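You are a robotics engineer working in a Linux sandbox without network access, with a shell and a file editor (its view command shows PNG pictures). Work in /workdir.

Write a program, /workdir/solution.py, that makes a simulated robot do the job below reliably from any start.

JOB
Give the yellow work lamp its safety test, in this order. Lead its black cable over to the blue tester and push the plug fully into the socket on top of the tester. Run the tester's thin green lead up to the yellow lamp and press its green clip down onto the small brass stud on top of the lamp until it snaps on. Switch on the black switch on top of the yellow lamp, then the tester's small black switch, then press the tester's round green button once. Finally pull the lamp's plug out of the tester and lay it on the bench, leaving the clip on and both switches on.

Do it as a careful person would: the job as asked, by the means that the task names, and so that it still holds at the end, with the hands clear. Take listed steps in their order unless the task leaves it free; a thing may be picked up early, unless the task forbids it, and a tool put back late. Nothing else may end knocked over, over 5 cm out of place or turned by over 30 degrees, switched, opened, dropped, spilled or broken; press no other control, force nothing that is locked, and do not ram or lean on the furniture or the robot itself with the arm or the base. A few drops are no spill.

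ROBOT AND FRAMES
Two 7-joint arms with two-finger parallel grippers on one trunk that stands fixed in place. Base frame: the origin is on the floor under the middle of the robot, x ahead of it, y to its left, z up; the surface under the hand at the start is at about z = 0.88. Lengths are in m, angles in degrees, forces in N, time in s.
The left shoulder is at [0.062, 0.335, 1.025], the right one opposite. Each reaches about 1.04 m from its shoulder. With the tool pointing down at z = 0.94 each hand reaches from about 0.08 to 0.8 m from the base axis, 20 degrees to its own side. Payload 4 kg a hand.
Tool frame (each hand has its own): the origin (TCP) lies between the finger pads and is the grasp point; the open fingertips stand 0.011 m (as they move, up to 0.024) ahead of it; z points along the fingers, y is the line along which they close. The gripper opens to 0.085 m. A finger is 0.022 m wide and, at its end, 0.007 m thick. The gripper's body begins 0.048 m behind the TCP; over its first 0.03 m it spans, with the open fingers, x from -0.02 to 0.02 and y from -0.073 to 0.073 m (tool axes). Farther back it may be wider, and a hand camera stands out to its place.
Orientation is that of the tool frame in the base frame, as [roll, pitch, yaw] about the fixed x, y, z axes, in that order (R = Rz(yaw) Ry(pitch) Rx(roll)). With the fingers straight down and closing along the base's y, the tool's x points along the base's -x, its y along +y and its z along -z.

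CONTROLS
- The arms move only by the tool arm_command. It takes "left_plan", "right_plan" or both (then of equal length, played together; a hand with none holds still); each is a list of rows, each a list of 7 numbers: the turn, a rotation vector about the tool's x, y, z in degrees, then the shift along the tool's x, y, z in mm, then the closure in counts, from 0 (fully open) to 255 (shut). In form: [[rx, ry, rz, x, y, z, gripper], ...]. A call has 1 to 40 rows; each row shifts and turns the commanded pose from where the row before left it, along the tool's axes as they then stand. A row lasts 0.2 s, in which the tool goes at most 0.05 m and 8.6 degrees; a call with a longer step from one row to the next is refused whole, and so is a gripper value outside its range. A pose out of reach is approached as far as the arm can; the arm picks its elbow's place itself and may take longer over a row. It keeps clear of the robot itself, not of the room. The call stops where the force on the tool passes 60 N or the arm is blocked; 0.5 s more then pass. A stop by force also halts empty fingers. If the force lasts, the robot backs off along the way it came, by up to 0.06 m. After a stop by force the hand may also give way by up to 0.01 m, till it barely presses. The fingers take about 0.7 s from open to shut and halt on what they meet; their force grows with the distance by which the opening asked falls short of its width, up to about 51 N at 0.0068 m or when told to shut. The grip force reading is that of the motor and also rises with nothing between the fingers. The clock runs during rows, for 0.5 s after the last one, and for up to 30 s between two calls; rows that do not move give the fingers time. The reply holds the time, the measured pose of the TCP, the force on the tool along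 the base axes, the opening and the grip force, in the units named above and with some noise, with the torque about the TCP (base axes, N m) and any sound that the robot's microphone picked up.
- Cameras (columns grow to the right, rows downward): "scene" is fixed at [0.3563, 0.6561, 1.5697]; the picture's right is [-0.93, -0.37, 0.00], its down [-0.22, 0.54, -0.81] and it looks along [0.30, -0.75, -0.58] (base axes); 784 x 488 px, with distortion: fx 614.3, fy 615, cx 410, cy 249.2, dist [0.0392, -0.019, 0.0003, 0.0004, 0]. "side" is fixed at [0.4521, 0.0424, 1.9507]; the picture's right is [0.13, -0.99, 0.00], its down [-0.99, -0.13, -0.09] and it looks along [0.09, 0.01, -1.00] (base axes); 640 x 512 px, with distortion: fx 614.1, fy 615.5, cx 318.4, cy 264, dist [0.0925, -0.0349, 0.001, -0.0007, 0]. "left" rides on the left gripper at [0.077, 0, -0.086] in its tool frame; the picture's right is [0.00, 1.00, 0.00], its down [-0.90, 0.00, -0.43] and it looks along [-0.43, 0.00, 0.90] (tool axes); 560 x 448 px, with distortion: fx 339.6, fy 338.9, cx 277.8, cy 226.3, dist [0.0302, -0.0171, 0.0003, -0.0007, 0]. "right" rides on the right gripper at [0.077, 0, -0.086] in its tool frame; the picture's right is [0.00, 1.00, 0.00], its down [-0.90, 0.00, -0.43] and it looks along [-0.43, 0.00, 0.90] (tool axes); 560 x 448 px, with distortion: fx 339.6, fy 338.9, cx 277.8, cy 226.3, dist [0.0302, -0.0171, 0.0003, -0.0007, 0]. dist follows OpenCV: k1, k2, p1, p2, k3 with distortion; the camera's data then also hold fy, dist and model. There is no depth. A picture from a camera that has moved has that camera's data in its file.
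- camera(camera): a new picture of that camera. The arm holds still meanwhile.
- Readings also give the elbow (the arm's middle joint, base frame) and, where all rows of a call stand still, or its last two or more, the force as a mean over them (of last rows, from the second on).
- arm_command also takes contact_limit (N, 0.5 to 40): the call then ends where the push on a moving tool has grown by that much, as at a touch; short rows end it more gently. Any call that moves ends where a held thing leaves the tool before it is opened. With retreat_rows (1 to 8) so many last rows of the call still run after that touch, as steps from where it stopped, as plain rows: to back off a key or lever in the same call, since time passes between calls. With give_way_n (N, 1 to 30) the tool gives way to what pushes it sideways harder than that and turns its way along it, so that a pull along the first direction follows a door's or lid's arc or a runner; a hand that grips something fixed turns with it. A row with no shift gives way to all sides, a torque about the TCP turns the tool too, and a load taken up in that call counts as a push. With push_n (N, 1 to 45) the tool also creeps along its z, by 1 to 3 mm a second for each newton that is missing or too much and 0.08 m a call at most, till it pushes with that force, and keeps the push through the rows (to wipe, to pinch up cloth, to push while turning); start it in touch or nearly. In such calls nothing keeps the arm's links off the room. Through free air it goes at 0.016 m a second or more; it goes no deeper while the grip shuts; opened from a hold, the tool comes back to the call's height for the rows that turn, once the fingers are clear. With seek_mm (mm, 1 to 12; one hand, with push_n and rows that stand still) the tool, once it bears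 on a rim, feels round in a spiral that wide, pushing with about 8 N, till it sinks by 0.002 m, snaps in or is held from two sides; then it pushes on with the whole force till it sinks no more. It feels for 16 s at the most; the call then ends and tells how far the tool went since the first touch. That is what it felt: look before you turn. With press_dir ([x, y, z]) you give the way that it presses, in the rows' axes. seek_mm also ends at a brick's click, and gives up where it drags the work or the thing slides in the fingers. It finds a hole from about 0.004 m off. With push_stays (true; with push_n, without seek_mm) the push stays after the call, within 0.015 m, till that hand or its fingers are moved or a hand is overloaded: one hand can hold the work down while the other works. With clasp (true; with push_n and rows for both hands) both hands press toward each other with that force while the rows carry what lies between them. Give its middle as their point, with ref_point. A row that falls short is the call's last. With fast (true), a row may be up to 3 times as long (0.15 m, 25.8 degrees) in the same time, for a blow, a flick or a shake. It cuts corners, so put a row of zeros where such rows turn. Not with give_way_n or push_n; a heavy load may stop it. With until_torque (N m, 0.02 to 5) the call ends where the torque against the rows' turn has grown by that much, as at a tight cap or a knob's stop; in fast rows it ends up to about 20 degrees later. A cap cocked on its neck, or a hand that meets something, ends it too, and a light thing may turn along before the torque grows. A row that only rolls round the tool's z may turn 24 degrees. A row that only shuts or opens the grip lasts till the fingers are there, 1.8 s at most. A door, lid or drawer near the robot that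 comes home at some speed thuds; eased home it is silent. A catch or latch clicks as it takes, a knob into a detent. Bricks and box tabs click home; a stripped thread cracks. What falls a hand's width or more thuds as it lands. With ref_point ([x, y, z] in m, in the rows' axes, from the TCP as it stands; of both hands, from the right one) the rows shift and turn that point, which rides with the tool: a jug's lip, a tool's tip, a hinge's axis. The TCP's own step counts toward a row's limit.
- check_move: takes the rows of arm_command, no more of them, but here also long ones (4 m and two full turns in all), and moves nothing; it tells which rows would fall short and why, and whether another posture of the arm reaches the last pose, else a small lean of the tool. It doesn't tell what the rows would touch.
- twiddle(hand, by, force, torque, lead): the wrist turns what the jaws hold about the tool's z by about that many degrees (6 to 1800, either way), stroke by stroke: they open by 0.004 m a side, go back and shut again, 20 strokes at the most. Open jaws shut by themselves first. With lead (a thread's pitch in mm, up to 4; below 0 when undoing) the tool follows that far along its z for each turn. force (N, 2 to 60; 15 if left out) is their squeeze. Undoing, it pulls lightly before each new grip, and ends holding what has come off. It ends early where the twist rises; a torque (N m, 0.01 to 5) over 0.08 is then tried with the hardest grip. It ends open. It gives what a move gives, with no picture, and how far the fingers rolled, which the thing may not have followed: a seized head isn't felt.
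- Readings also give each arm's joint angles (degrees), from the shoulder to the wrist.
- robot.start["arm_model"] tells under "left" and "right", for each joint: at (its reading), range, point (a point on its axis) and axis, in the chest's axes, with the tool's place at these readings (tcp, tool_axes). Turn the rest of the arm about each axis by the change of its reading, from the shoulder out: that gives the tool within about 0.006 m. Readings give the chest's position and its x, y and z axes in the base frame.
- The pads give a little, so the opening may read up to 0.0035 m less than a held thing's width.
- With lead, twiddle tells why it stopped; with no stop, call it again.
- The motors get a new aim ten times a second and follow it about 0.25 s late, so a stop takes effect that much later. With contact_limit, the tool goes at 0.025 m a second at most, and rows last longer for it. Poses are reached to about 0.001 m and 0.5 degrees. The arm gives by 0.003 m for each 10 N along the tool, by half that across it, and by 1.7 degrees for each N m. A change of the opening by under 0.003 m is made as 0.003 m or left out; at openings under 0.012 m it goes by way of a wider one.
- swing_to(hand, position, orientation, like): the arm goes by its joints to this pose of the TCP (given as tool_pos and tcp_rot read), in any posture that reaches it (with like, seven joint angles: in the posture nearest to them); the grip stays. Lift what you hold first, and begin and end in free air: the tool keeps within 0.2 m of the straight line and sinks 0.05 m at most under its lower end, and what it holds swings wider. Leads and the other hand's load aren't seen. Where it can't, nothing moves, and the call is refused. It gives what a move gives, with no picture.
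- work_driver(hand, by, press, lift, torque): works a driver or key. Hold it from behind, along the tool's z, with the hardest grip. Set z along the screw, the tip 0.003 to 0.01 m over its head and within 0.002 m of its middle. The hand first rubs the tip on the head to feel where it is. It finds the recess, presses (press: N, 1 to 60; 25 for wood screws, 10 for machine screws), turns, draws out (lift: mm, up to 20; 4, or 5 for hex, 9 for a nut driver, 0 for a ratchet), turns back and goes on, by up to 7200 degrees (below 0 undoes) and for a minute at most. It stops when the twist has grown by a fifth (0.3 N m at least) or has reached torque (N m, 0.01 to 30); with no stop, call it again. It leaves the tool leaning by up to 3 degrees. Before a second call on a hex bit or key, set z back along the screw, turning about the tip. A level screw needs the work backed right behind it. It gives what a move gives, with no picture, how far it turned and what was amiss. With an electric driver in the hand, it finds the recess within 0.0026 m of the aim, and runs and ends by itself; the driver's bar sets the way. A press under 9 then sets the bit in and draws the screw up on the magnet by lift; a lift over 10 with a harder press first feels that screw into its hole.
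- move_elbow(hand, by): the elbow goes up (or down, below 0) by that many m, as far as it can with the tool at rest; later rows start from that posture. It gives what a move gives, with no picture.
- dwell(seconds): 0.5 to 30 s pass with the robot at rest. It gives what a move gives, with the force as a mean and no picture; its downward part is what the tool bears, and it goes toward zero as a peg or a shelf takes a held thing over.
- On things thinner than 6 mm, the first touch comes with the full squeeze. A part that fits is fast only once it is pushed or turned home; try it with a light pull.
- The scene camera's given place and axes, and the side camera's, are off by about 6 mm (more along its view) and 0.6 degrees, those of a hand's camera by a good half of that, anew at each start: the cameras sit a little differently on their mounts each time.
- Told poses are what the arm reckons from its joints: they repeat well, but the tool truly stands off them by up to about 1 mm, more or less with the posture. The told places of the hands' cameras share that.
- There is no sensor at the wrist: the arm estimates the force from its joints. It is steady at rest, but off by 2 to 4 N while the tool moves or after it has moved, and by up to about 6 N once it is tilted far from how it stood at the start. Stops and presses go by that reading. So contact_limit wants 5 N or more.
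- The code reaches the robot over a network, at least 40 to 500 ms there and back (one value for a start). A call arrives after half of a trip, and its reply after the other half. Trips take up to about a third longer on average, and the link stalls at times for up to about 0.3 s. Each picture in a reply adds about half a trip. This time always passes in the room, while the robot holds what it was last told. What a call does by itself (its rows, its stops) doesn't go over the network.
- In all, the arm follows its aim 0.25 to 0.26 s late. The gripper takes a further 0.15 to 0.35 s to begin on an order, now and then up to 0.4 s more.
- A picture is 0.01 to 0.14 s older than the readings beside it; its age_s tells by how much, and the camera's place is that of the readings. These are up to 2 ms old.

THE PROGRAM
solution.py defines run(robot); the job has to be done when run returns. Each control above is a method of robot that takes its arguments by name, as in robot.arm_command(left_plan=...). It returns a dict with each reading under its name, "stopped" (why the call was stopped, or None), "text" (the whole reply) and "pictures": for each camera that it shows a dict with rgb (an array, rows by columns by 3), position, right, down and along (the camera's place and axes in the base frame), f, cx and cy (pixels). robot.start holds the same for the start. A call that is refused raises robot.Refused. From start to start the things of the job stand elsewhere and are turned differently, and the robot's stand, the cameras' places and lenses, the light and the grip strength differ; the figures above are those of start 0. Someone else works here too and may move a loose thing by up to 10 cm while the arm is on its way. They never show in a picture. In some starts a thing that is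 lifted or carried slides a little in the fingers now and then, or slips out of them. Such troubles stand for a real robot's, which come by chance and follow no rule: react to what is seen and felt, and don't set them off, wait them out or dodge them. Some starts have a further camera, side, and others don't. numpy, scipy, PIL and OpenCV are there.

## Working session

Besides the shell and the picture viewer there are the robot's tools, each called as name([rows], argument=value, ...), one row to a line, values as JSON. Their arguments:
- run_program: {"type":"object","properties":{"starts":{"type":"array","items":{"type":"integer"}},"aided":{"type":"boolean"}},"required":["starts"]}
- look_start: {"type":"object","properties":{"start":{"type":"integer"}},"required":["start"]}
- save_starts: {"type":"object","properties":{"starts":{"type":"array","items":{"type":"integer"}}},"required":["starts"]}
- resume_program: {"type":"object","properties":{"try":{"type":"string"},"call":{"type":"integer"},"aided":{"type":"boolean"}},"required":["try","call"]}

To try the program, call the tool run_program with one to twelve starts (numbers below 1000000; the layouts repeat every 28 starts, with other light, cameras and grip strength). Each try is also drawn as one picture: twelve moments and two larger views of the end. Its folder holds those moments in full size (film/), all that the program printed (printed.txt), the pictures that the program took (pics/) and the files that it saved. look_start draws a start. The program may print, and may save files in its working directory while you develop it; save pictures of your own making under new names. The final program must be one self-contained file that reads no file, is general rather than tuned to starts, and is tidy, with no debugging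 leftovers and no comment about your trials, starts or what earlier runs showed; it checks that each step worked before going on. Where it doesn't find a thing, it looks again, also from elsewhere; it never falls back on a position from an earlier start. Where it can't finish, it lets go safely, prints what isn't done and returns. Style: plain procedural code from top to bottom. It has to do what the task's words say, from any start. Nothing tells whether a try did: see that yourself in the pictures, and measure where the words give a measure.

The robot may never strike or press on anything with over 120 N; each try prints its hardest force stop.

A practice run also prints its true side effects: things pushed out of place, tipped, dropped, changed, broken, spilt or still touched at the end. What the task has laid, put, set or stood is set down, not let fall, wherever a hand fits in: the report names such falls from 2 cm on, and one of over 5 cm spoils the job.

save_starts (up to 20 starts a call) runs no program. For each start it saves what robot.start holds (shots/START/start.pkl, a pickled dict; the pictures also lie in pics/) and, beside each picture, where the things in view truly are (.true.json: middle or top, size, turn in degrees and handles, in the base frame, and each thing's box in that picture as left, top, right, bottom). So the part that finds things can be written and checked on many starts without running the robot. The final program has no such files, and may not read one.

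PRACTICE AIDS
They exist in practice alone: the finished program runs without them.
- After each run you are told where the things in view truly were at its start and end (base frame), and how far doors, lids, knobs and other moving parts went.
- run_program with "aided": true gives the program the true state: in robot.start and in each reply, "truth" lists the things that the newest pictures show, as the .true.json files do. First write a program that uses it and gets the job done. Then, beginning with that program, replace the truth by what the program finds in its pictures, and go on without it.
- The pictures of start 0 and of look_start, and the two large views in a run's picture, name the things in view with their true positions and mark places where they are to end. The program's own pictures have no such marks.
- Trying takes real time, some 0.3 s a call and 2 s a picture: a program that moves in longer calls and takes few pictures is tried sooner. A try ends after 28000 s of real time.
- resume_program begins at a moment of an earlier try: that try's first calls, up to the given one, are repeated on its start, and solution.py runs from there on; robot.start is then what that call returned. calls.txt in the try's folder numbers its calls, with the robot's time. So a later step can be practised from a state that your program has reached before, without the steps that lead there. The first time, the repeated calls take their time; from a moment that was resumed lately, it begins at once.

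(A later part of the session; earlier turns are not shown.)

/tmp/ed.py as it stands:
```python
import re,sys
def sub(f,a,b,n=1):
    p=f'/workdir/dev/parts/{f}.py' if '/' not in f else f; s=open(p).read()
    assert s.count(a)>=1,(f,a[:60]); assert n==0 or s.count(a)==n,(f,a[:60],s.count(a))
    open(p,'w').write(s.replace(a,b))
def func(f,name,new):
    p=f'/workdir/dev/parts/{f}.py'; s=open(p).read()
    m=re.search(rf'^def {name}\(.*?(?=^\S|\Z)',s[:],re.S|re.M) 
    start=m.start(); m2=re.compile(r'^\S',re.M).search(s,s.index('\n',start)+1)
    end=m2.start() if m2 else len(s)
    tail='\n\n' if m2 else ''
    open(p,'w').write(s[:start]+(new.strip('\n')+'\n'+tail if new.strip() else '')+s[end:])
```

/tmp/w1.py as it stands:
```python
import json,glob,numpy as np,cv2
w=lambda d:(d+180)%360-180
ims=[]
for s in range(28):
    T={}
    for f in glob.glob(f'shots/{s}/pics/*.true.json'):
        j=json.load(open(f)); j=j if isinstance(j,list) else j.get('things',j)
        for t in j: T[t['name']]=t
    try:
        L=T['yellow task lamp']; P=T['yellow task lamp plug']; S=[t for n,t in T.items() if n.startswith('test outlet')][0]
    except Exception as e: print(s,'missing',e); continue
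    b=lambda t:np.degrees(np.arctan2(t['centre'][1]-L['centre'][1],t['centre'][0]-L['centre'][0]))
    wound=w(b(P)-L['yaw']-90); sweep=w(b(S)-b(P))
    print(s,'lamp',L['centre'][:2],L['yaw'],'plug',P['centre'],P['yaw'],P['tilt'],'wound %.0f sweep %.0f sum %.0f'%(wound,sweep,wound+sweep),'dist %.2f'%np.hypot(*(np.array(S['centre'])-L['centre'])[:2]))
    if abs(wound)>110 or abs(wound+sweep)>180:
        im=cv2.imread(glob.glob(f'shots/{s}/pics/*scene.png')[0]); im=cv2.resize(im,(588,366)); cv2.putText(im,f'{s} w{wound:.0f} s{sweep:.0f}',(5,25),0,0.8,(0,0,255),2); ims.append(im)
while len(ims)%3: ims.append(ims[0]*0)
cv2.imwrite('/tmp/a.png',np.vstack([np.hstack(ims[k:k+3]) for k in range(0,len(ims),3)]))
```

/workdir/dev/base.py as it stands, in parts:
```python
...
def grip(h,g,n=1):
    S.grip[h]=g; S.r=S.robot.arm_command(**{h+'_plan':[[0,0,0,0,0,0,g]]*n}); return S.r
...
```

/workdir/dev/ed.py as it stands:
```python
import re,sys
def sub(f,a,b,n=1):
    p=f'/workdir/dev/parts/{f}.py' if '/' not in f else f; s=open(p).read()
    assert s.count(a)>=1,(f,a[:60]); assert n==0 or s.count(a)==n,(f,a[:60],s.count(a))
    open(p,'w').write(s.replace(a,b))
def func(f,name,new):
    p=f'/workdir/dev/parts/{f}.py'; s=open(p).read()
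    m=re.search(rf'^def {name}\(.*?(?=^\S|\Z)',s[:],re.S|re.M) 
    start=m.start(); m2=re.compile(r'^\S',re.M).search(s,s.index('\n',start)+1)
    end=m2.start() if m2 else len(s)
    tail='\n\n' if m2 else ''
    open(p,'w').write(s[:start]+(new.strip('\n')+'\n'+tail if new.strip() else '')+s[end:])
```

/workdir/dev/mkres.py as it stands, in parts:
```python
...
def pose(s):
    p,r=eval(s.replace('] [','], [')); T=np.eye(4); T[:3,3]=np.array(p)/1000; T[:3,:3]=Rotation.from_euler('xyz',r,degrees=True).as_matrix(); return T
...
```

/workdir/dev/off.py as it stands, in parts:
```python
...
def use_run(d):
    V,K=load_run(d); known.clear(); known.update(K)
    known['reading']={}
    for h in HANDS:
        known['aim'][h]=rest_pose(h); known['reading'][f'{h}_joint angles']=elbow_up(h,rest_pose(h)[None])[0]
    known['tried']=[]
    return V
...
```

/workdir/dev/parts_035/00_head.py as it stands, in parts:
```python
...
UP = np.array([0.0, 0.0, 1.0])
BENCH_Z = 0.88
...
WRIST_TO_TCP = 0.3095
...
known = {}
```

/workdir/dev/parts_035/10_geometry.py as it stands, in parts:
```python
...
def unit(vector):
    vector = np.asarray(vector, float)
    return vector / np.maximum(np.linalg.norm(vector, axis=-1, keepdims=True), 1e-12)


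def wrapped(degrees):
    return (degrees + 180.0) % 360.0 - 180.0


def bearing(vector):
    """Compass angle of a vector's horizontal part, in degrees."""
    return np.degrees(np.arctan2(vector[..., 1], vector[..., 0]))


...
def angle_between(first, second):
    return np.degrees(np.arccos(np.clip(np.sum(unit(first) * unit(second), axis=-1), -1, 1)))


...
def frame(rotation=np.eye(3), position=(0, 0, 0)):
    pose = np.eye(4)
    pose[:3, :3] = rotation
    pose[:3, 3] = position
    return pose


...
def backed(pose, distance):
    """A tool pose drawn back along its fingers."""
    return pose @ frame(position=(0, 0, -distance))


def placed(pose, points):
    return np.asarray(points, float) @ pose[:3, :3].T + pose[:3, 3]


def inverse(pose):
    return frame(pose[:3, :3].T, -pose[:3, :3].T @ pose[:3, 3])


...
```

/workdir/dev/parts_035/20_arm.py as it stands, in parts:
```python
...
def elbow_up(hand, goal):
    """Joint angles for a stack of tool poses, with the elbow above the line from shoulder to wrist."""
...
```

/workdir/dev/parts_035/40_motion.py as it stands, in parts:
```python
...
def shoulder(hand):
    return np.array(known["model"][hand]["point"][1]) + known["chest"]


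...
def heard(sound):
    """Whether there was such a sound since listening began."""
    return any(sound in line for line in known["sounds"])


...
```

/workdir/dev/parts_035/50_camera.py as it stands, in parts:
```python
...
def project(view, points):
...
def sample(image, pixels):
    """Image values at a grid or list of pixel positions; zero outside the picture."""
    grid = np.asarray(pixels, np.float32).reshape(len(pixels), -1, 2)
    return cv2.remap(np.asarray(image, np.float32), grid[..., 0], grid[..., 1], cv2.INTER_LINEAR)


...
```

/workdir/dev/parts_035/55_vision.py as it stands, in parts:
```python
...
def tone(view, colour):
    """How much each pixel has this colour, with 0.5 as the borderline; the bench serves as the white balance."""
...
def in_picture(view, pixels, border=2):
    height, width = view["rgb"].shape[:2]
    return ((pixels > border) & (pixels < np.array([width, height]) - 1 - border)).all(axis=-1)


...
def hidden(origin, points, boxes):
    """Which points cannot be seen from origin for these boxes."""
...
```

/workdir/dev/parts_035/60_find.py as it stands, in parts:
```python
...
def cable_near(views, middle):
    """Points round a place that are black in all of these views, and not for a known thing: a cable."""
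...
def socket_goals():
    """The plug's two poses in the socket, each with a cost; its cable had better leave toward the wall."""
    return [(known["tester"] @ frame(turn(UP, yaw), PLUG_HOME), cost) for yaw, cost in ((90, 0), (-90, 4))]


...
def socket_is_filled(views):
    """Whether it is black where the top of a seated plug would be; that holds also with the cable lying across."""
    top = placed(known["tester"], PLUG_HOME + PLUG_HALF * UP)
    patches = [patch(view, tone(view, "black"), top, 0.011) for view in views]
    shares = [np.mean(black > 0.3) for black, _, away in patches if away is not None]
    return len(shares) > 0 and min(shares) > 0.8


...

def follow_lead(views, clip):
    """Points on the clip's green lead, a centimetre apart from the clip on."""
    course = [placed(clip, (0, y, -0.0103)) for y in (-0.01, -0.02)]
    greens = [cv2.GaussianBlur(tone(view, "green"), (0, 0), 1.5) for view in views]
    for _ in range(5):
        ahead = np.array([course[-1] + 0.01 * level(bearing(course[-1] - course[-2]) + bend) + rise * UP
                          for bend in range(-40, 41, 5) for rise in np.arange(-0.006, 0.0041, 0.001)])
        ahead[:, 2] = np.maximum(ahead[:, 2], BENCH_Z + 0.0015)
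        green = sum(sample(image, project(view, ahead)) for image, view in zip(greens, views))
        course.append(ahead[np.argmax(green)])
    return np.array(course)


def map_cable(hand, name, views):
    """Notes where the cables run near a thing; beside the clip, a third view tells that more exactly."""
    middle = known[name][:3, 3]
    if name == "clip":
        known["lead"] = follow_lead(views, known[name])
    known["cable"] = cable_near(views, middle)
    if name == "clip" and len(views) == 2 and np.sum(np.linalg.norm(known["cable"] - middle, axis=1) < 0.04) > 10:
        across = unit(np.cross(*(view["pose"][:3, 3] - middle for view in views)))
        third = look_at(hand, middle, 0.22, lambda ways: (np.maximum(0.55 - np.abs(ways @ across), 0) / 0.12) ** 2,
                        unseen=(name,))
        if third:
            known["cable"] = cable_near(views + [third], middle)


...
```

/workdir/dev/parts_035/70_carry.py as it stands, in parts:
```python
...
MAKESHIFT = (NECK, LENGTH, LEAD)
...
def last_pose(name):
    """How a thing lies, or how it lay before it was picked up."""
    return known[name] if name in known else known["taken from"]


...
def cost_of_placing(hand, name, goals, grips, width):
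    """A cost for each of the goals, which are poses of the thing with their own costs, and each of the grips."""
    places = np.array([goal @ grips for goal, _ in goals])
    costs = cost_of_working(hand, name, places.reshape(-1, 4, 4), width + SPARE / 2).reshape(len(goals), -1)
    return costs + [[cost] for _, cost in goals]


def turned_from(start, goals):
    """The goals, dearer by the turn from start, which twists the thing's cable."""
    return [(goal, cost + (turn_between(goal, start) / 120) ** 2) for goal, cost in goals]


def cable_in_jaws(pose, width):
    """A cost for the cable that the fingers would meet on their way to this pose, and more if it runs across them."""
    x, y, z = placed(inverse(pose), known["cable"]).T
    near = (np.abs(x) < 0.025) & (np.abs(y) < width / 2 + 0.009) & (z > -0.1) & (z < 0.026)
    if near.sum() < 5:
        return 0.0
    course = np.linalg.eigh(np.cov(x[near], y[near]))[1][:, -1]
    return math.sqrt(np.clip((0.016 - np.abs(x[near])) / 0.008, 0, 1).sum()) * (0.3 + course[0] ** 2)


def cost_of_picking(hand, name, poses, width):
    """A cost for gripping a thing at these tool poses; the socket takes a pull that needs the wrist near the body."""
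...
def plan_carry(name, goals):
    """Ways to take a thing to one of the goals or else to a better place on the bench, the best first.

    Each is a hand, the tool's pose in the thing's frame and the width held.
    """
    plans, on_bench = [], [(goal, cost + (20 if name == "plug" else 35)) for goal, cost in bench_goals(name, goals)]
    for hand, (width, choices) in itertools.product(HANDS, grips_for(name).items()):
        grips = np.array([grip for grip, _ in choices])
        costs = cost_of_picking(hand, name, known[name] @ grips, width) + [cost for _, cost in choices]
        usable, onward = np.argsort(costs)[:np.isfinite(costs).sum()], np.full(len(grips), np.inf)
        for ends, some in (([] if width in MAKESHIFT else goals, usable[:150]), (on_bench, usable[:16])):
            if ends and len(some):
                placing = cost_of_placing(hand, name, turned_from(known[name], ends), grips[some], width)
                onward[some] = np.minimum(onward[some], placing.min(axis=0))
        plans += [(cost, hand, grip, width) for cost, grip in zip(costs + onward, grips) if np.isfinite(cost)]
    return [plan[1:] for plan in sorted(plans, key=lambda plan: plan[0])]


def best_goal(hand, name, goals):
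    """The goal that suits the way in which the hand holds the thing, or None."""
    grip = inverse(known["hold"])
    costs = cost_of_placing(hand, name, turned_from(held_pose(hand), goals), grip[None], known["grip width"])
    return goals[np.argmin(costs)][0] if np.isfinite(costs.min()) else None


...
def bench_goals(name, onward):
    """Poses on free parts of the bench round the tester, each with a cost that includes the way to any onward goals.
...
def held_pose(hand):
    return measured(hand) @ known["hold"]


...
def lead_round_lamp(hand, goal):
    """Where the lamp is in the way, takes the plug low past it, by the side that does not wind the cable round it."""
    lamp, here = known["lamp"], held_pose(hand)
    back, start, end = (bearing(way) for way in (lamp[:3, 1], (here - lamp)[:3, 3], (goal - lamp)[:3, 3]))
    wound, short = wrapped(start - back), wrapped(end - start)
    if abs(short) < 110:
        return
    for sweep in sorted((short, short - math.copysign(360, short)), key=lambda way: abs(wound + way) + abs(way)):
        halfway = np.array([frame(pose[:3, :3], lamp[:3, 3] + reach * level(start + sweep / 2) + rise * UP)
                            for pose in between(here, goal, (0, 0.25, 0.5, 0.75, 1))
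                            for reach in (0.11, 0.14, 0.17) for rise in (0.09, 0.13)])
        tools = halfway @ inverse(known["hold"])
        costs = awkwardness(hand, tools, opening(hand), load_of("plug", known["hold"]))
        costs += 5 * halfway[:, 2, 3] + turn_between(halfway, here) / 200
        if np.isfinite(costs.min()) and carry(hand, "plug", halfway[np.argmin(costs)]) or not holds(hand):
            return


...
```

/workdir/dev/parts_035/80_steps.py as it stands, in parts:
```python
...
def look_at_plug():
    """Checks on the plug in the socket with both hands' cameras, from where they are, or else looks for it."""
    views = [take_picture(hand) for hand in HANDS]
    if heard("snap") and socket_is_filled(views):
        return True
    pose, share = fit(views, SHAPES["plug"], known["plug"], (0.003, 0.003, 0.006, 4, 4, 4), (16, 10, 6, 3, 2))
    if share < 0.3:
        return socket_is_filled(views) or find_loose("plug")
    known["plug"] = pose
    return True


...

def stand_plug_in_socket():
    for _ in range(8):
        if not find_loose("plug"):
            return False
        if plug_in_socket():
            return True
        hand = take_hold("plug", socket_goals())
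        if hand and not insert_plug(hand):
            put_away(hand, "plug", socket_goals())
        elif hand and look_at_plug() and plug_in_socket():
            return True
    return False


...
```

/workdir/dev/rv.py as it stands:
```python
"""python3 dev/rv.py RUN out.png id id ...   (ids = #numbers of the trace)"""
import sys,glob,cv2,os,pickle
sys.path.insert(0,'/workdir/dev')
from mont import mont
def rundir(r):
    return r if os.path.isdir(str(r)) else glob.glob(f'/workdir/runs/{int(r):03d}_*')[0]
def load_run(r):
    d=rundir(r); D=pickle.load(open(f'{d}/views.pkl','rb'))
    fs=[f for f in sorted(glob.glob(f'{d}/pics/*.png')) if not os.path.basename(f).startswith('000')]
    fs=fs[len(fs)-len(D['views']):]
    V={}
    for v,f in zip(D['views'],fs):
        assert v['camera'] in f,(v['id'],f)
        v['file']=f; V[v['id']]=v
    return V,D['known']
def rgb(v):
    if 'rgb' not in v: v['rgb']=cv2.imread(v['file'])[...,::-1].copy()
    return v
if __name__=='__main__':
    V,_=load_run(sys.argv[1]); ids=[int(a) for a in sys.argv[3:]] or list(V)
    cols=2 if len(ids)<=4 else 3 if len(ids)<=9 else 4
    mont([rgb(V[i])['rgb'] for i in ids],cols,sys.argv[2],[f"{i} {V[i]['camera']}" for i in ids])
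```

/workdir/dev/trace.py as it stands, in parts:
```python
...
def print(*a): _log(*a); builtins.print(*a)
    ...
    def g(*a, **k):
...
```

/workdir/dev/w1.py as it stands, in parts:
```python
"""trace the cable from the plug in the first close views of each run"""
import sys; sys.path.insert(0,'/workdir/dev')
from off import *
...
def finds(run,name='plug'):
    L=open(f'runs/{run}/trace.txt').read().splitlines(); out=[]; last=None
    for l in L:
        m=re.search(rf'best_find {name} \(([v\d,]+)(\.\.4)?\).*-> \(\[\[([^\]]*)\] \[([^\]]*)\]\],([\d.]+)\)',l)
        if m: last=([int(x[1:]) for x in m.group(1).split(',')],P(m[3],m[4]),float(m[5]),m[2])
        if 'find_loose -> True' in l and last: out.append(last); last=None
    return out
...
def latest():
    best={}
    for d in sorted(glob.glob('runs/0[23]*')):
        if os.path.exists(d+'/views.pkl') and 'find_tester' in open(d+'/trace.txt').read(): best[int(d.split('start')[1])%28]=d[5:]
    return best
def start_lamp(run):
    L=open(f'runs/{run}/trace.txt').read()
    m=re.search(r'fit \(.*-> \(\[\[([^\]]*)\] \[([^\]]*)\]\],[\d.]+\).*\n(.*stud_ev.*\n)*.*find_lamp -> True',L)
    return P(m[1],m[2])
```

```bash
cd /workdir; cat > /tmp/e3.py <<'EOF'
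import sys; sys.path.insert(0,'/workdir/dev')
from ed import *
func('60_find','follow_lead','''def follow(views, colour, start, steps):
    """Points a centimetre apart on a cable of this colour, from the two of start on: the best of many smooth courses.

    Where a view shows a broad patch of that colour, or nothing, the cable may or may not run.
    """
    shades, disc = [np.clip(tone(view, colour), 0, 1) for view in views], cv2.getStructuringElement(2, (21, 21))
    strands = [cv2.GaussianBlur(shade - 0.55 * cv2.morphologyEx(shade, cv2.MORPH_OPEN, disc), (0, 0), 1.5)
               for shade in shades]
    bends = np.array(list(itertools.product((-0.35, 0, 0.35), repeat=3)))
    courses, scores = np.array([start]), np.zeros(1)
    for _ in range(steps):
        ways = unit(courses[:, -1] - courses[:, -2])[:, None]
        onward = unit(ways + bends + known["random"].normal(0, 0.08, (len(ways), len(bends), 3)))
        ahead, seen = courses[:, -1, None] + 0.01 * onward, []
        for view, strand in zip(views, strands):
            pixels = project(view, ahead)
            clear = in_picture(view, pixels) & ~hidden(view["pose"][:3, 3], ahead, view["screens"])
            seen.append(np.where(clear, sample(strand, pixels), 0.4))
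        height = ahead[..., 2] - BENCH_Z
        unlikely = (angle_between(ways, onward) / 42) ** 2 + 0.5 * onward[..., 2] ** 2 + 6 * height + 2 * (height < 0)
        totals = (scores[:, None] + np.mean(seen, axis=0) + np.min(seen, axis=0) - unlikely).ravel()
        ahead, order = ahead.reshape(-1, 3), np.argsort(-totals)
        best = order[np.sort(np.unique(np.round(ahead[order] / 0.002), axis=0, return_index=True)[1])[:300]]
        courses, scores = np.concatenate([courses[best // len(bends)], ahead[best, None]], axis=1), totals[best]
    return courses[0]


def measure_winding(views):
    """Notes how far the black cable winds round the plug on its way to the lamp, anticlockwise from above."""
    plug = known["plug"]
    course = follow(views, "black", placed(plug, [(0, -0.024, 0.001), (0, -0.034, 0.001)]), 24)
    bearings = bearing(np.vstack([course, known["lamp"][:3, 3]]) - plug[:3, 3])
    known["winding"] = wrapped(np.diff(bearings)).sum()
''')
sub('60_find','cv2.getStructuringElement(2, (21, 21))','np.ones((17, 17))')
sub('60_find','''        known["lead"] = follow_lead(views, known[name])
''','''        known["lead"] = follow(views, "green", placed(known[name], [(0, -0.01, -0.0103), (0, -0.02, -0.0103)]), 5)
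    else:
        measure_winding(views)
''')
sub('70_carry','''def cable_in_jaws(pose, width):''','''def wrist_heading(hand, poses):
    """How tool poses are turned about the upright, counted the way round that the wrist's range allows."""
    arm = bearing(backed(poses, WRIST_TO_TCP)[..., :3, 3] - shoulder(hand))
    heading = np.degrees(np.arctan2(poses[..., 1, 0] + poses[..., 0, 1], poses[..., 0, 0] - poses[..., 1, 1]))
    return arm + wrapped(heading - arm)


def sweeps_round_lamp(start, goal):
    """The ways round the lamp from start to goal, as angles; first the one that winds the cable less round it."""
    lamp = known["lamp"]
    back, first, last = (bearing(way) for way in (lamp[:3, 1], (start - lamp)[:3, 3], (goal - lamp)[:3, 3]))
    wound, short = wrapped(first - back), wrapped(last - first)
    if abs(short) < 110:
        return [short]
    return sorted((short, short - math.copysign(360, short)), key=lambda way: abs(wound + way) + abs(way))


def cost_of_coiling(hand, name, goals, grips):
    """For each of the goals and grips, a cost for a coil of cable round the plug, which tends to get under it."""
    if name != "plug":
        return 0.0
    start, ends = last_pose(name), np.array([goal for goal, _ in goals])
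    spins = wrist_heading(hand, ends[:, None] @ grips) - wrist_heading(hand, start @ grips)
    windings = known["winding"] + np.array([sweeps_round_lamp(start, end)[:1] for end in ends]) - spins
    return (np.maximum(np.abs(windings) - 130, 0) / 37) ** 2 + (np.maximum(np.abs(spins) - 180, 0) / 60) ** 2


def cable_in_jaws(pose, width):''')
sub('70_carry','''                onward[some] = np.minimum(onward[some], placing.min(axis=0))''','''                placing += cost_of_coiling(hand, name, ends, grips[some])
                onward[some] = np.minimum(onward[some], placing.min(axis=0))''')
sub('70_carry','''    grip = inverse(known["hold"])
    costs = cost_of_placing(hand, name, turned_from(held_pose(hand), goals), grip[None], known["grip width"])
''','''    grip = inverse(known["hold"])[None]
    costs = cost_of_placing(hand, name, turned_from(held_pose(hand), goals), grip, known["grip width"])
    costs += cost_of_coiling(hand, name, goals, grip)
''')
sub('70_carry','''    """Where the lamp is in the way, takes the plug low past it, by the side that does not wind the cable round it."""
    lamp, here = known["lamp"], held_pose(hand)
    back, start, end = (bearing(way) for way in (lamp[:3, 1], (here - lamp)[:3, 3], (goal - lamp)[:3, 3]))
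    wound, short = wrapped(start - back), wrapped(end - start)
    if abs(short) < 110:
        return
    for sweep in sorted((short, short - math.copysign(360, short)), key=lambda way: abs(wound + way) + abs(way)):
''','''    """Where the lamp is in the way, takes the plug low past it."""
    lamp, here = known["lamp"], held_pose(hand)
    start, sweeps = bearing((here - lamp)[:3, 3]), sweeps_round_lamp(here, goal)
    for sweep in sweeps if len(sweeps) > 1 else ():
''')
sub('80_steps','''    if heard("snap") and socket_is_filled(views):
        return True
''','''    measure_winding(views)
    if heard("snap") and socket_is_filled(views):
        return True
''')
sub('80_steps','''def stand_plug_in_socket():
    for _ in range(8):''','''def stand_plug_in_socket():
    for _ in range(12):''')
EOF
python3 /tmp/e3.py
cat > dev/w4.py <<'EOF'
"""plan the first carry of the plug for each layout, with and without the coil cost"""
import off
from w1 import *
B=latest(); real=off.cost_of_coiling
for L in map(int,sys.argv[1:]):
    run=B[L]; V=use_run('runs/'+run); ids,pose,score,_=finds(run)[0]; vs=[rgb(V[i]) for i in ids]
    known['lamp']=start_lamp(run); known['plug']=pose; known['clip']=known['tester']@frame(position=(-0.08,0.315,0.017)); known['holder']=None
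    known['cable']=cable_near(vs,pose[:3,3]); measure_winding(vs); out=f"L{L} W0 {known['winding']:.0f}"
    for fn in (lambda *a:0.0, real):
        off.cost_of_coiling=fn
        goals=socket_goals(); hand,grip,width=plan_carry('plug',goals)[0]
        bench=[(g,c+20) for g,c in bench_goals('plug',goals)]; ends=([] if width in MAKESHIFT else goals)+bench
        c=(cost_of_placing(hand,'plug',turned_from(pose,ends),grip[None],width)+fn(hand,'plug',ends,grip[None]))[:,0]; k=np.argmin(c); g=ends[k][0]
        spin=wrist_heading(hand,g@grip)-wrist_heading(hand,pose@grip); W=known['winding']+sweeps_round_lamp(pose,g)[0]-spin
        where='bench' if g[2,3]<0.95 else 'wall' if g[1,0]>0 else 'robot'
        out+=f" | {hand[0]}{width*1000:.0f} lean {angle_between(grip[:3,2],-UP):.0f} {where} spin {spin:.0f} W {W:.0f} pick {cost_of_picking(hand,'plug',(pose@grip)[None],width)[0]:.1f} place {c[k]:.1f} q7 {elbow_up(hand,np.array([pose@grip,g@grip]))[:,6].round()}"
    print(out,flush=True)
EOF
python3 dev/w4.py $(seq 0 13) > /tmp/o1 & python3 dev/w4.py $(seq 14 27) > /tmp/o2; wait; cat /tmp/o1 /tmp/o2
```

```text
L0 W0 62 | l40 lean 40 wall spin -89 W 94 pick 0.7 place 3.6 q7 [-7. 74.] | l40 lean 40 wall spin -89 W 94 pick 0.7 place 3.6 q7 [-7. 74.]
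L1 W0 42 | l40 lean 50 wall spin -96 W 100 pick 0.1 place 5.1 q7 [-54.  84.] | l40 lean 50 wall spin -96 W 100 pick 0.1 place 5.1 q7 [-54.  84.]
L2 W0 69 | r36 lean 40 wall spin -78 W 90 pick 0.6 place 3.3 q7 [ 63. -70.] | r36 lean 40 wall spin -78 W 90 pick 0.6 place 3.3 q7 [ 63. -70.]
L3 W0 -121 | r36 lean 10 wall spin 127 W -276 pick 2.0 place 2.3 q7 [-156.  -13.] | r36 lean 20 robot spin -53 W -96 pick 0.0 place 5.2 q7 [ 29. -25.]
L4 W0 58 | r36 lean 40 wall spin -82 W 78 pick 4.9 place 2.7 q7 [ 77. -77.] | r36 lean 40 wall spin -82 W 78 pick 4.9 place 2.7 q7 [ 77. -77.]
L5 W0 -34 | r36 lean 20 robot spin 14 W -79 pick 0.1 place 4.9 q7 [-42. -16.] | r36 lean 20 robot spin 14 W -79 pick 0.1 place 4.9 q7 [-42. -16.]
L6 W0 46 | l40 lean 40 wall spin -116 W 113 pick 0.5 place 4.7 q7 [-54.  70.] | l40 lean 40 wall spin -116 W 113 pick 0.5 place 4.7 q7 [-54.  70.]
L7 W0 4 | l36 lean 40 robot spin 26 W -90 pick 0.7 place 7.1 q7 [ 39. -79.] | l36 lean 40 robot spin 26 W -90 pick 0.7 place 7.1 q7 [ 39. -79.]
L8 W0 67 | l40 lean 40 wall spin -95 W 109 pick 0.2 place 4.5 q7 [-6. 69.] | l40 lean 40 wall spin -95 W 109 pick 0.2 place 4.5 q7 [-6. 69.]
L9 W0 135 | l36 lean 50 wall spin 8 W 105 pick 0.5 place 4.9 q7 [-20. -82.] | l36 lean 50 wall spin 8 W 105 pick 0.5 place 4.9 q7 [-20. -82.]
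L10 W0 -91 | r36 lean 10 wall spin 148 W -264 pick 2.0 place 2.6 q7 [-153.  -11.] | r36 lean 10 robot spin -32 W -84 pick 0.8 place 5.6 q7 [27. -8.]
L11 W0 6 | r40 lean 40 robot spin 82 W -124 pick 0.2 place 6.2 q7 [-22. 108.] | r40 lean 40 robot spin 82 W -124 pick 0.2 place 6.2 q7 [-22. 108.]
L12 W0 -127 | l36 lean 30 wall spin 85 W -282 pick 0.7 place 2.8 q7 [ 88. -66.] | l36 lean 30 wall spin -275 W 78 pick 1.2 place 5.4 q7 [-92. 114.]
L13 W0 164 | l36 lean 30 wall spin 38 W 80 pick 1.1 place 2.8 q7 [ 12. -65.] | l36 lean 30 wall spin 38 W 80 pick 1.1 place 2.8 q7 [ 12. -65.]
L14 W0 126 | r36 lean 40 wall spin 10 W 83 pick 0.8 place 3.0 q7 [-40. -40.] | r36 lean 40 wall spin 10 W 83 pick 0.8 place 3.0 q7 [-40. -40.]
L15 W0 5 | l10 lean 30 bench spin -96 W -107 pick 0.6 place 28.6 q7 [-44.  28.] | l10 lean 30 bench spin -96 W -107 pick 0.6 place 28.6 q7 [-44.  28.]
L16 W0 63 | l36 lean 40 wall spin 78 W 52 pick 0.1 place 4.5 q7 [ 90. -65.] | l36 lean 40 wall spin 78 W 52 pick 0.1 place 4.5 q7 [ 90. -65.]
L17 W0 158 | l36 lean 30 wall spin 8 W 90 pick 0.3 place 2.7 q7 [-15. -65.] | l36 lean 30 wall spin 8 W 90 pick 0.3 place 2.7 q7 [-15. -65.]
L18 W0 73 | l40 lean 50 wall spin -74 W 110 pick 0.3 place 4.8 q7 [22. 84.] | l40 lean 50 wall spin -74 W 110 pick 0.3 place 4.8 q7 [22. 84.]
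L19 W0 268 | l36 lean 30 wall spin 17 W 416 pick 1.0 place 2.6 q7 [ 13. -65.] | l36 lean 30 bench spin 17 W 91 pick 1.0 place 21.2 q7 [ 13. -46.]
L20 W0 156 | r10 lean 36 bench spin -157 W 455 pick 0.8 place 24.1 q7 [ 31. -25.] | r10 lean 36 bench spin 68 W 153 pick 0.8 place 25.2 q7 [ 31. 126.]
L21 W0 64 | r40 lean 40 wall spin -75 W 109 pick 0.2 place 1.7 q7 [115.  54.] | r40 lean 40 wall spin -75 W 109 pick 0.2 place 1.7 q7 [115.  54.]
L22 W0 -83 | r36 lean 30 robot spin 9 W -123 pick 1.1 place 6.6 q7 [144. 147.] | r36 lean 30 robot spin 9 W -123 pick 1.1 place 6.6 q7 [144. 147.]
L23 W0 -4 | l36 lean 30 robot spin 54 W -78 pick 0.0 place 7.5 q7 [ 45. -59.] | l36 lean 30 robot spin 54 W -78 pick 0.0 place 7.5 q7 [ 45. -59.]
L24 W0 -119 | r40 lean 40 wall spin 117 W -281 pick 0.3 place 2.4 q7 [-69. 110.] | r40 lean 40 wall spin -243 W 79 pick 0.3 place 3.5 q7 [111. -70.]
L25 W0 -24 | r36 lean 40 robot spin 18 W -76 pick 0.8 place 7.0 q7 [-52. -39.] | r36 lean 40 robot spin 18 W -76 pick 0.8 place 7.0 q7 [-52. -39.]
L26 W0 15 | r40 lean 40 wall spin 205 W -267 pick 0.1 place 2.9 q7 [-118.   55.] | r40 lean 40 wall spin -155 W 93 pick 0.0 place 3.2 q7 [  62. -125.]
L27 W0 -135 | r40 lean 40 wall spin 68 W -258 pick 0.2 place 1.8 q7 [  1. 110.] | l36 lean 60 wall spin -293 W 103 pick 0.7 place 9.6 q7 [-93.  73.]
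```

```bash
cd /workdir; for r in 035_start131 035_start132 035_start127 035_start128 035_start123 028_start47 017_start19; do echo $r; grep -A3 "lead_round_lamp [lr]" runs/$r/trace.txt | grep "arm_c" | head -2 | cut -c1-140; grep "stud_ev" runs/$r/trace.txt | head -2 | cut -c1-140; done
```

```text
035_start131
  69.1      #32 arm_c L 10  [613.0, 161.5, 984.3] [-179.2, -21.7, -17.1] q [28, 25, 16, 90, -10, 44, 8] F [0.7, -0.5, -0.6] w 0.0361 
  31.9      stud_evidence (v7,v8,v10..8) [[747.1, 103.3, 880.1] [-0.0, 0.0, -162.1]] -> 0.45000002
  31.9      stud_evidence (v7,v8,v10..8) [[747.1, 103.3, 880.1] [0.0, -0.0, 17.9]] -> -0.24
035_start132
 106.7      #47 arm_c L 9  [604.6, 74.6, 987.7] [-166.0, 0.3, -44.2] q [20, 43, -27, 59, 32, 82, -1] F [-1.1, 0.4, -0.1] w 0.0109 
 245.8      #120 arm_c R 15  [549.9, -154.2, 1024.4] [-179.7, 39.7, -89.9] q [-159, -34, -136, 85, -60, 90, -58] F [-0.7, 1.5, -0.2] w 0.040
  31.2      stud_evidence (v7,v8,v10..8) [[765.1, 7.8, 880.1] [0.0, 0.0, -55.0]] -> 0.3
  31.2      stud_evidence (v7,v8,v10..8) [[765.1, 7.8, 880.1] [-0.0, -0.0, 125.0]] -> -0.16
035_start127
  60.4      #29 arm_c L 11  [563.5, 110.0, 985.9] [150.4, -0.6, 51.2] q [8, 20, -13, 103, -9, 30, -64] F [2.5, -0.9, -2.2] w 0.0105 
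 150.7      #69 arm_c R 29  [610.8, -136.0, 1010.7] [179.9, 0.3, 0.1] q [32, 42, 29, 55, -19, 88, -8] F [-1.0, 0.0, -0.8] w 0.036 
  30.2      stud_evidence (v7,v8,v10..8) [[720.5, 74.3, 879.9] [-0.0, -0.0, -13.3]] -> -0.16
  30.2      stud_evidence (v7,v8,v10..8) [[720.5, 74.3, 879.9] [0.0, 0.0, 166.7]] -> 0.4443869
035_start128
  69.8      #30 arm_c L 15  [639.0, -83.7, 1013.8] [180.0, -39.8, -0.4] q [70, 44, 45, 71, -6, 43, -39] F [0.1, 2.0, 2.2] w 0.036 
  33.3      stud_evidence (v8,v9,v11..8) [[868.0, 73.6, 880.0] [-0.0, -0.0, -70.2]] -> -0.16
  33.3      stud_evidence (v8,v9,v11..8) [[868.0, 73.6, 880.0] [0.0, 0.0, 109.8]] -> 0.10013613
035_start123
  65.3      #31 arm_c R 15  [650.0, -154.3, 1023.3] [179.9, -40.2, 89.8] q [-15, 46, -29, 61, -21, 74, 90] F [0.9, 0.1, -0.3] w 0.04 
  31.6      stud_evidence (v8,v9,v11..8) [[881.7, 80.2, 880.1] [-0.0, -0.0, -96.8]] -> -0.16
  31.6      stud_evidence (v8,v9,v11..8) [[881.7, 80.2, 880.1] [0.0, 0.0, 83.2]] -> -0.03672269
028_start47
  60.5      #30 arm_c L 23  [543.0, -103.0, 1035.6] [180.0, -29.7, -0.5] q [71, 37, 36, 69, 0, 58, -45] F [1.6, 1.1, -0.9] w 0.036 
  27.6      stud_evidence (v6,v7,v9..8) [[748.4, 104.5, 880.0] [-0.0, -0.0, -161.9]] -> 0.45000002
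  27.6      stud_evidence (v6,v7,v9..8) [[748.4, 104.5, 880.0] [0.0, 0.0, 18.1]] -> -0.16
017_start19
  66.8    #30 arm_c L 25  [536.0, -192.4, 1041.7] [-179.6, -20.1, 0.0] q [48, 54, -29, 29, 41, 91, -60] F [2.3, 5.3, -1.5] w 0.036 
  68.3    #31 arm_c L 3  [535.7, -192.6, 1042.2] [-179.7, -20.1, 0.0] q [48, 54, -29, 29, 41, 91, -60] F [2.2, 5.3, -1.3] w 0.036 
  35.1      stud_evidence (v7,v8,v10..8) [[747.1, 103.0, 880.1] [-0.0, -0.0, -162.1]] -> 0.45000002
  35.1      stud_evidence (v7,v8,v10..8) [[747.1, 103.0, 880.1] [0.0, 0.0, 17.9]] -> -0.14421955
```

```bash
cd /workdir; sed -n '/close_on left plug/,/insert_plug ->/p' runs/028_start47/trace.txt | grep -E "pic |arm_c" | head -14 | cut -c1-120; grep -A2 "insert_plug ->" runs/028_start47/trace.txt | cut -c1-60;  sed -n '/close_on left plug/,/push_plug_home l/p' runs/029_start75/trace.txt | grep -E "pic |arm_c" | head -12 | cut -c1-120
```

```text
  45.6      #24 pic left plug [0.792, 0.241, 0.902] y73.0 t8 lamp [0.746, 0.103, 0.967] y-162.0 t0 clip [0.47, 0.12, 0.8
  47.5        #25 arm_c L 6 {'contact_limit': 6} [777.8, 246.2, 959.4] [-178.9, -21.2, -17.2] q [15, 47, 22, 56, -24, 59
  49.1        #26 arm_c L 1  [778.1, 246.2, 957.8] [-178.9, -21.2, -17.2] q [14, 47, 22, 57, -24, 59, 24] F [-2.4, -0.2,
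  51.3      #27 arm_c L 8 {'contact_limit': 12} [790.2, 244.0, 925.8] [-178.9, -21.2, -17.2] q [14, 50, 21, 56, -25, 56,
  53.2      #28 arm_c L 1  [790.2, 243.5, 926.2] [-178.9, -21.2, -17.2] q [14, 50, 21, 56, -25, 56, 24] F [1.2, 1.5, 1.2
  55.0    #29 arm_c L 6  [779.4, 245.7, 977.8] [-178.9, -21.2, -17.1] q [14, 47, 22, 54, -23, 62, 23] F [-0.8, 0.3, -1.3
  60.5      #30 arm_c L 23  [543.0, -103.0, 1035.6] [180.0, -29.7, -0.5] q [71, 37, 36, 69, 0, 58, -45] F [1.6, 1.1, -0.
  64.2    #32 arm_c L 7  [542.9, -193.6, 1043.2] [180.0, -29.8, -0.5] q [66, 46, 22, 46, 8, 71, -53] F [0.4, 3.2, -2.7] 
  67.7    #33 arm_c R 12  [491.3, -295.9, 1103.4] [179.8, -59.8, 60.3] q [-40, 14, -8, 110, -61, 75, 121] F [3.7, -1.9, 
  67.7    #34 pic right plug [0.549, -0.193, 1.02] y89.0 t1 lamp [0.721, 0.057, 0.967] y-135.0 t0 clip [0.47, 0.12, 0.89
  67.7    #35 pic left plug [0.549, -0.193, 1.02] y89.0 t1 lamp [0.721, 0.057, 0.967] y-135.0 t0 clip [0.47, 0.12, 0.897
  69.2    #36 arm_c L 3  [541.5, -193.8, 1024.9] [179.9, -29.8, -0.4] q [66, 47, 22, 49, 8, 68, -54] F [0.2, 1.2, -0.4] 
  70.1    #37 arm_c L 2  [541.4, -194.4, 1025.7] [180.0, -29.8, -0.5] q [66, 47, 22, 48, 8, 68, -54] F [0.5, 1.7, 0.5] w
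  73.0      #38 arm_c L 14 {'contact_limit': 8} [543.4, -195.2, 1014.1] [179.9, -30.2, -0.1] q [66, 47, 22, 50, 8, 66, -
  82.4  insert_plug -> True cpu 1.5
  82.4  #44 pic left plug [0.55, -0.195, 0.979] y90.0 t1 lam
  82.4  #45 pic right plug [0.55, -0.195, 0.979] y90.0 t1 la
  65.6      #26 pic left plug [0.792, 0.241, 0.902] y73.0 t8 lamp [0.746, 0.103, 0.967] y-162.0 t0 clip [0.47, 0.12, 0.8
  68.2        #27 arm_c L 6 {'contact_limit': 6} [773.5, 246.0, 958.2] [-178.0, -21.8, -18.0] q [11, 45, 13, 59, -15, 55
  70.0        #28 arm_c L 1  [774.1, 245.8, 957.1] [-178.0, -21.8, -18.0] q [11, 45, 13, 59, -15, 55, 20] F [-1.7, -1.6,
  72.6      #29 arm_c L 8 {'contact_limit': 12} [787.1, 242.9, 925.6] [-178.0, -21.7, -18.0] q [11, 49, 13, 58, -16, 53,
  74.8      #30 arm_c L 1  [786.9, 242.8, 926.3] [-178.0, -21.8, -18.0] q [11, 49, 12, 58, -16, 53, 20] F [-1.7, -1.2, 2
  76.9    #31 arm_c L 6  [775.8, 245.3, 977.3] [-178.0, -21.8, -18.0] q [12, 45, 15, 56, -16, 59, 20] F [-1.2, -1.3, -0.
  80.3      #32 arm_c L 10  [611.4, 161.4, 984.1] [-177.9, -21.8, -18.0] q [30, 25, 17, 91, -9, 43, 7] F [-0.2, -1.6, -1
  84.3      #33 arm_c L 13  [541.5, -102.5, 1036.6] [-179.8, -30.2, 0.0] q [70, 36, 32, 70, 4, 58, -48] F [-0.1, 1.4, -3
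  88.4    #35 arm_c L 7  [543.1, -190.9, 1042.0] [-179.5, -30.0, -0.1] q [67, 47, 25, 46, 6, 72, -53] F [0.5, 2.2, -1.8]
  89.9    #36 arm_c L 3  [542.5, -192.2, 1042.9] [-179.7, -30.0, -0.1] q [67, 47, 25, 46, 6, 72, -53] F [0.1, 0.9, -1.3]
  91.2    #37 arm_c L 2  [541.0, -194.7, 1044.3] [179.9, -29.9, 0.3] q [67, 47, 25, 45, 5, 72, -53] F [-0.2, 0.1, -1.8] 
  95.6    #38 arm_c R 14  [548.7, -320.8, 1162.9] [180.0, -50.0, 90.0] q [-36, 34, -21, 60, -36, 102, 103] F [0.7, -1.8,
```

```bash
cd /workdir; ls; ls dev; wc -l dev/parts/*; ls runs | tail -20
```

```text
__pycache__
dev
pics
runs
shots
solution.py
start0
base.py
build.sh
cf.py
clipsum.py
dbg.py
ed.py
fake.py
feval.py
fset.py
geo.py
grips.py
k1.py
k2.py
lg.sh
lib.py
mkres.py
mkres2.py
model0.py
mont.py
mv.py
off.py
parts
parts_013
parts_016
parts_017
parts_029
parts_031
parts_033
parts_035
pm.py
pushes.py
res.sh
rv.py
sec.sh
story.py
summ.py
t_ik.py
trace.py
w1.py
w2.py
w3.py
w4.py
wf.py
x_base.py
x_collect.py
x_drop.py
x_exp.py
x_film.py
x_mech.py
x_pull.py
x_push.py
x_state.py
x_tog.py
   69 dev/parts/00_head.py
   97 dev/parts/10_geometry.py
   95 dev/parts/20_arm.py
  120 dev/parts/30_room.py
  221 dev/parts/40_motion.py
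   82 dev/parts/50_camera.py
  185 dev/parts/55_vision.py
  408 dev/parts/60_find.py
  381 dev/parts/70_carry.py
  326 dev/parts/80_steps.py
   63 dev/parts/99_run.py
 2047 total
032_start83
032_start84
032_start85
032_start86
032_start88
032_start98
033_start80
034_start80
035_start115
035_start117
035_start118
035_start119
035_start120
035_start121
035_start122
035_start123
035_start127
035_start128
035_start131
035_start132
```

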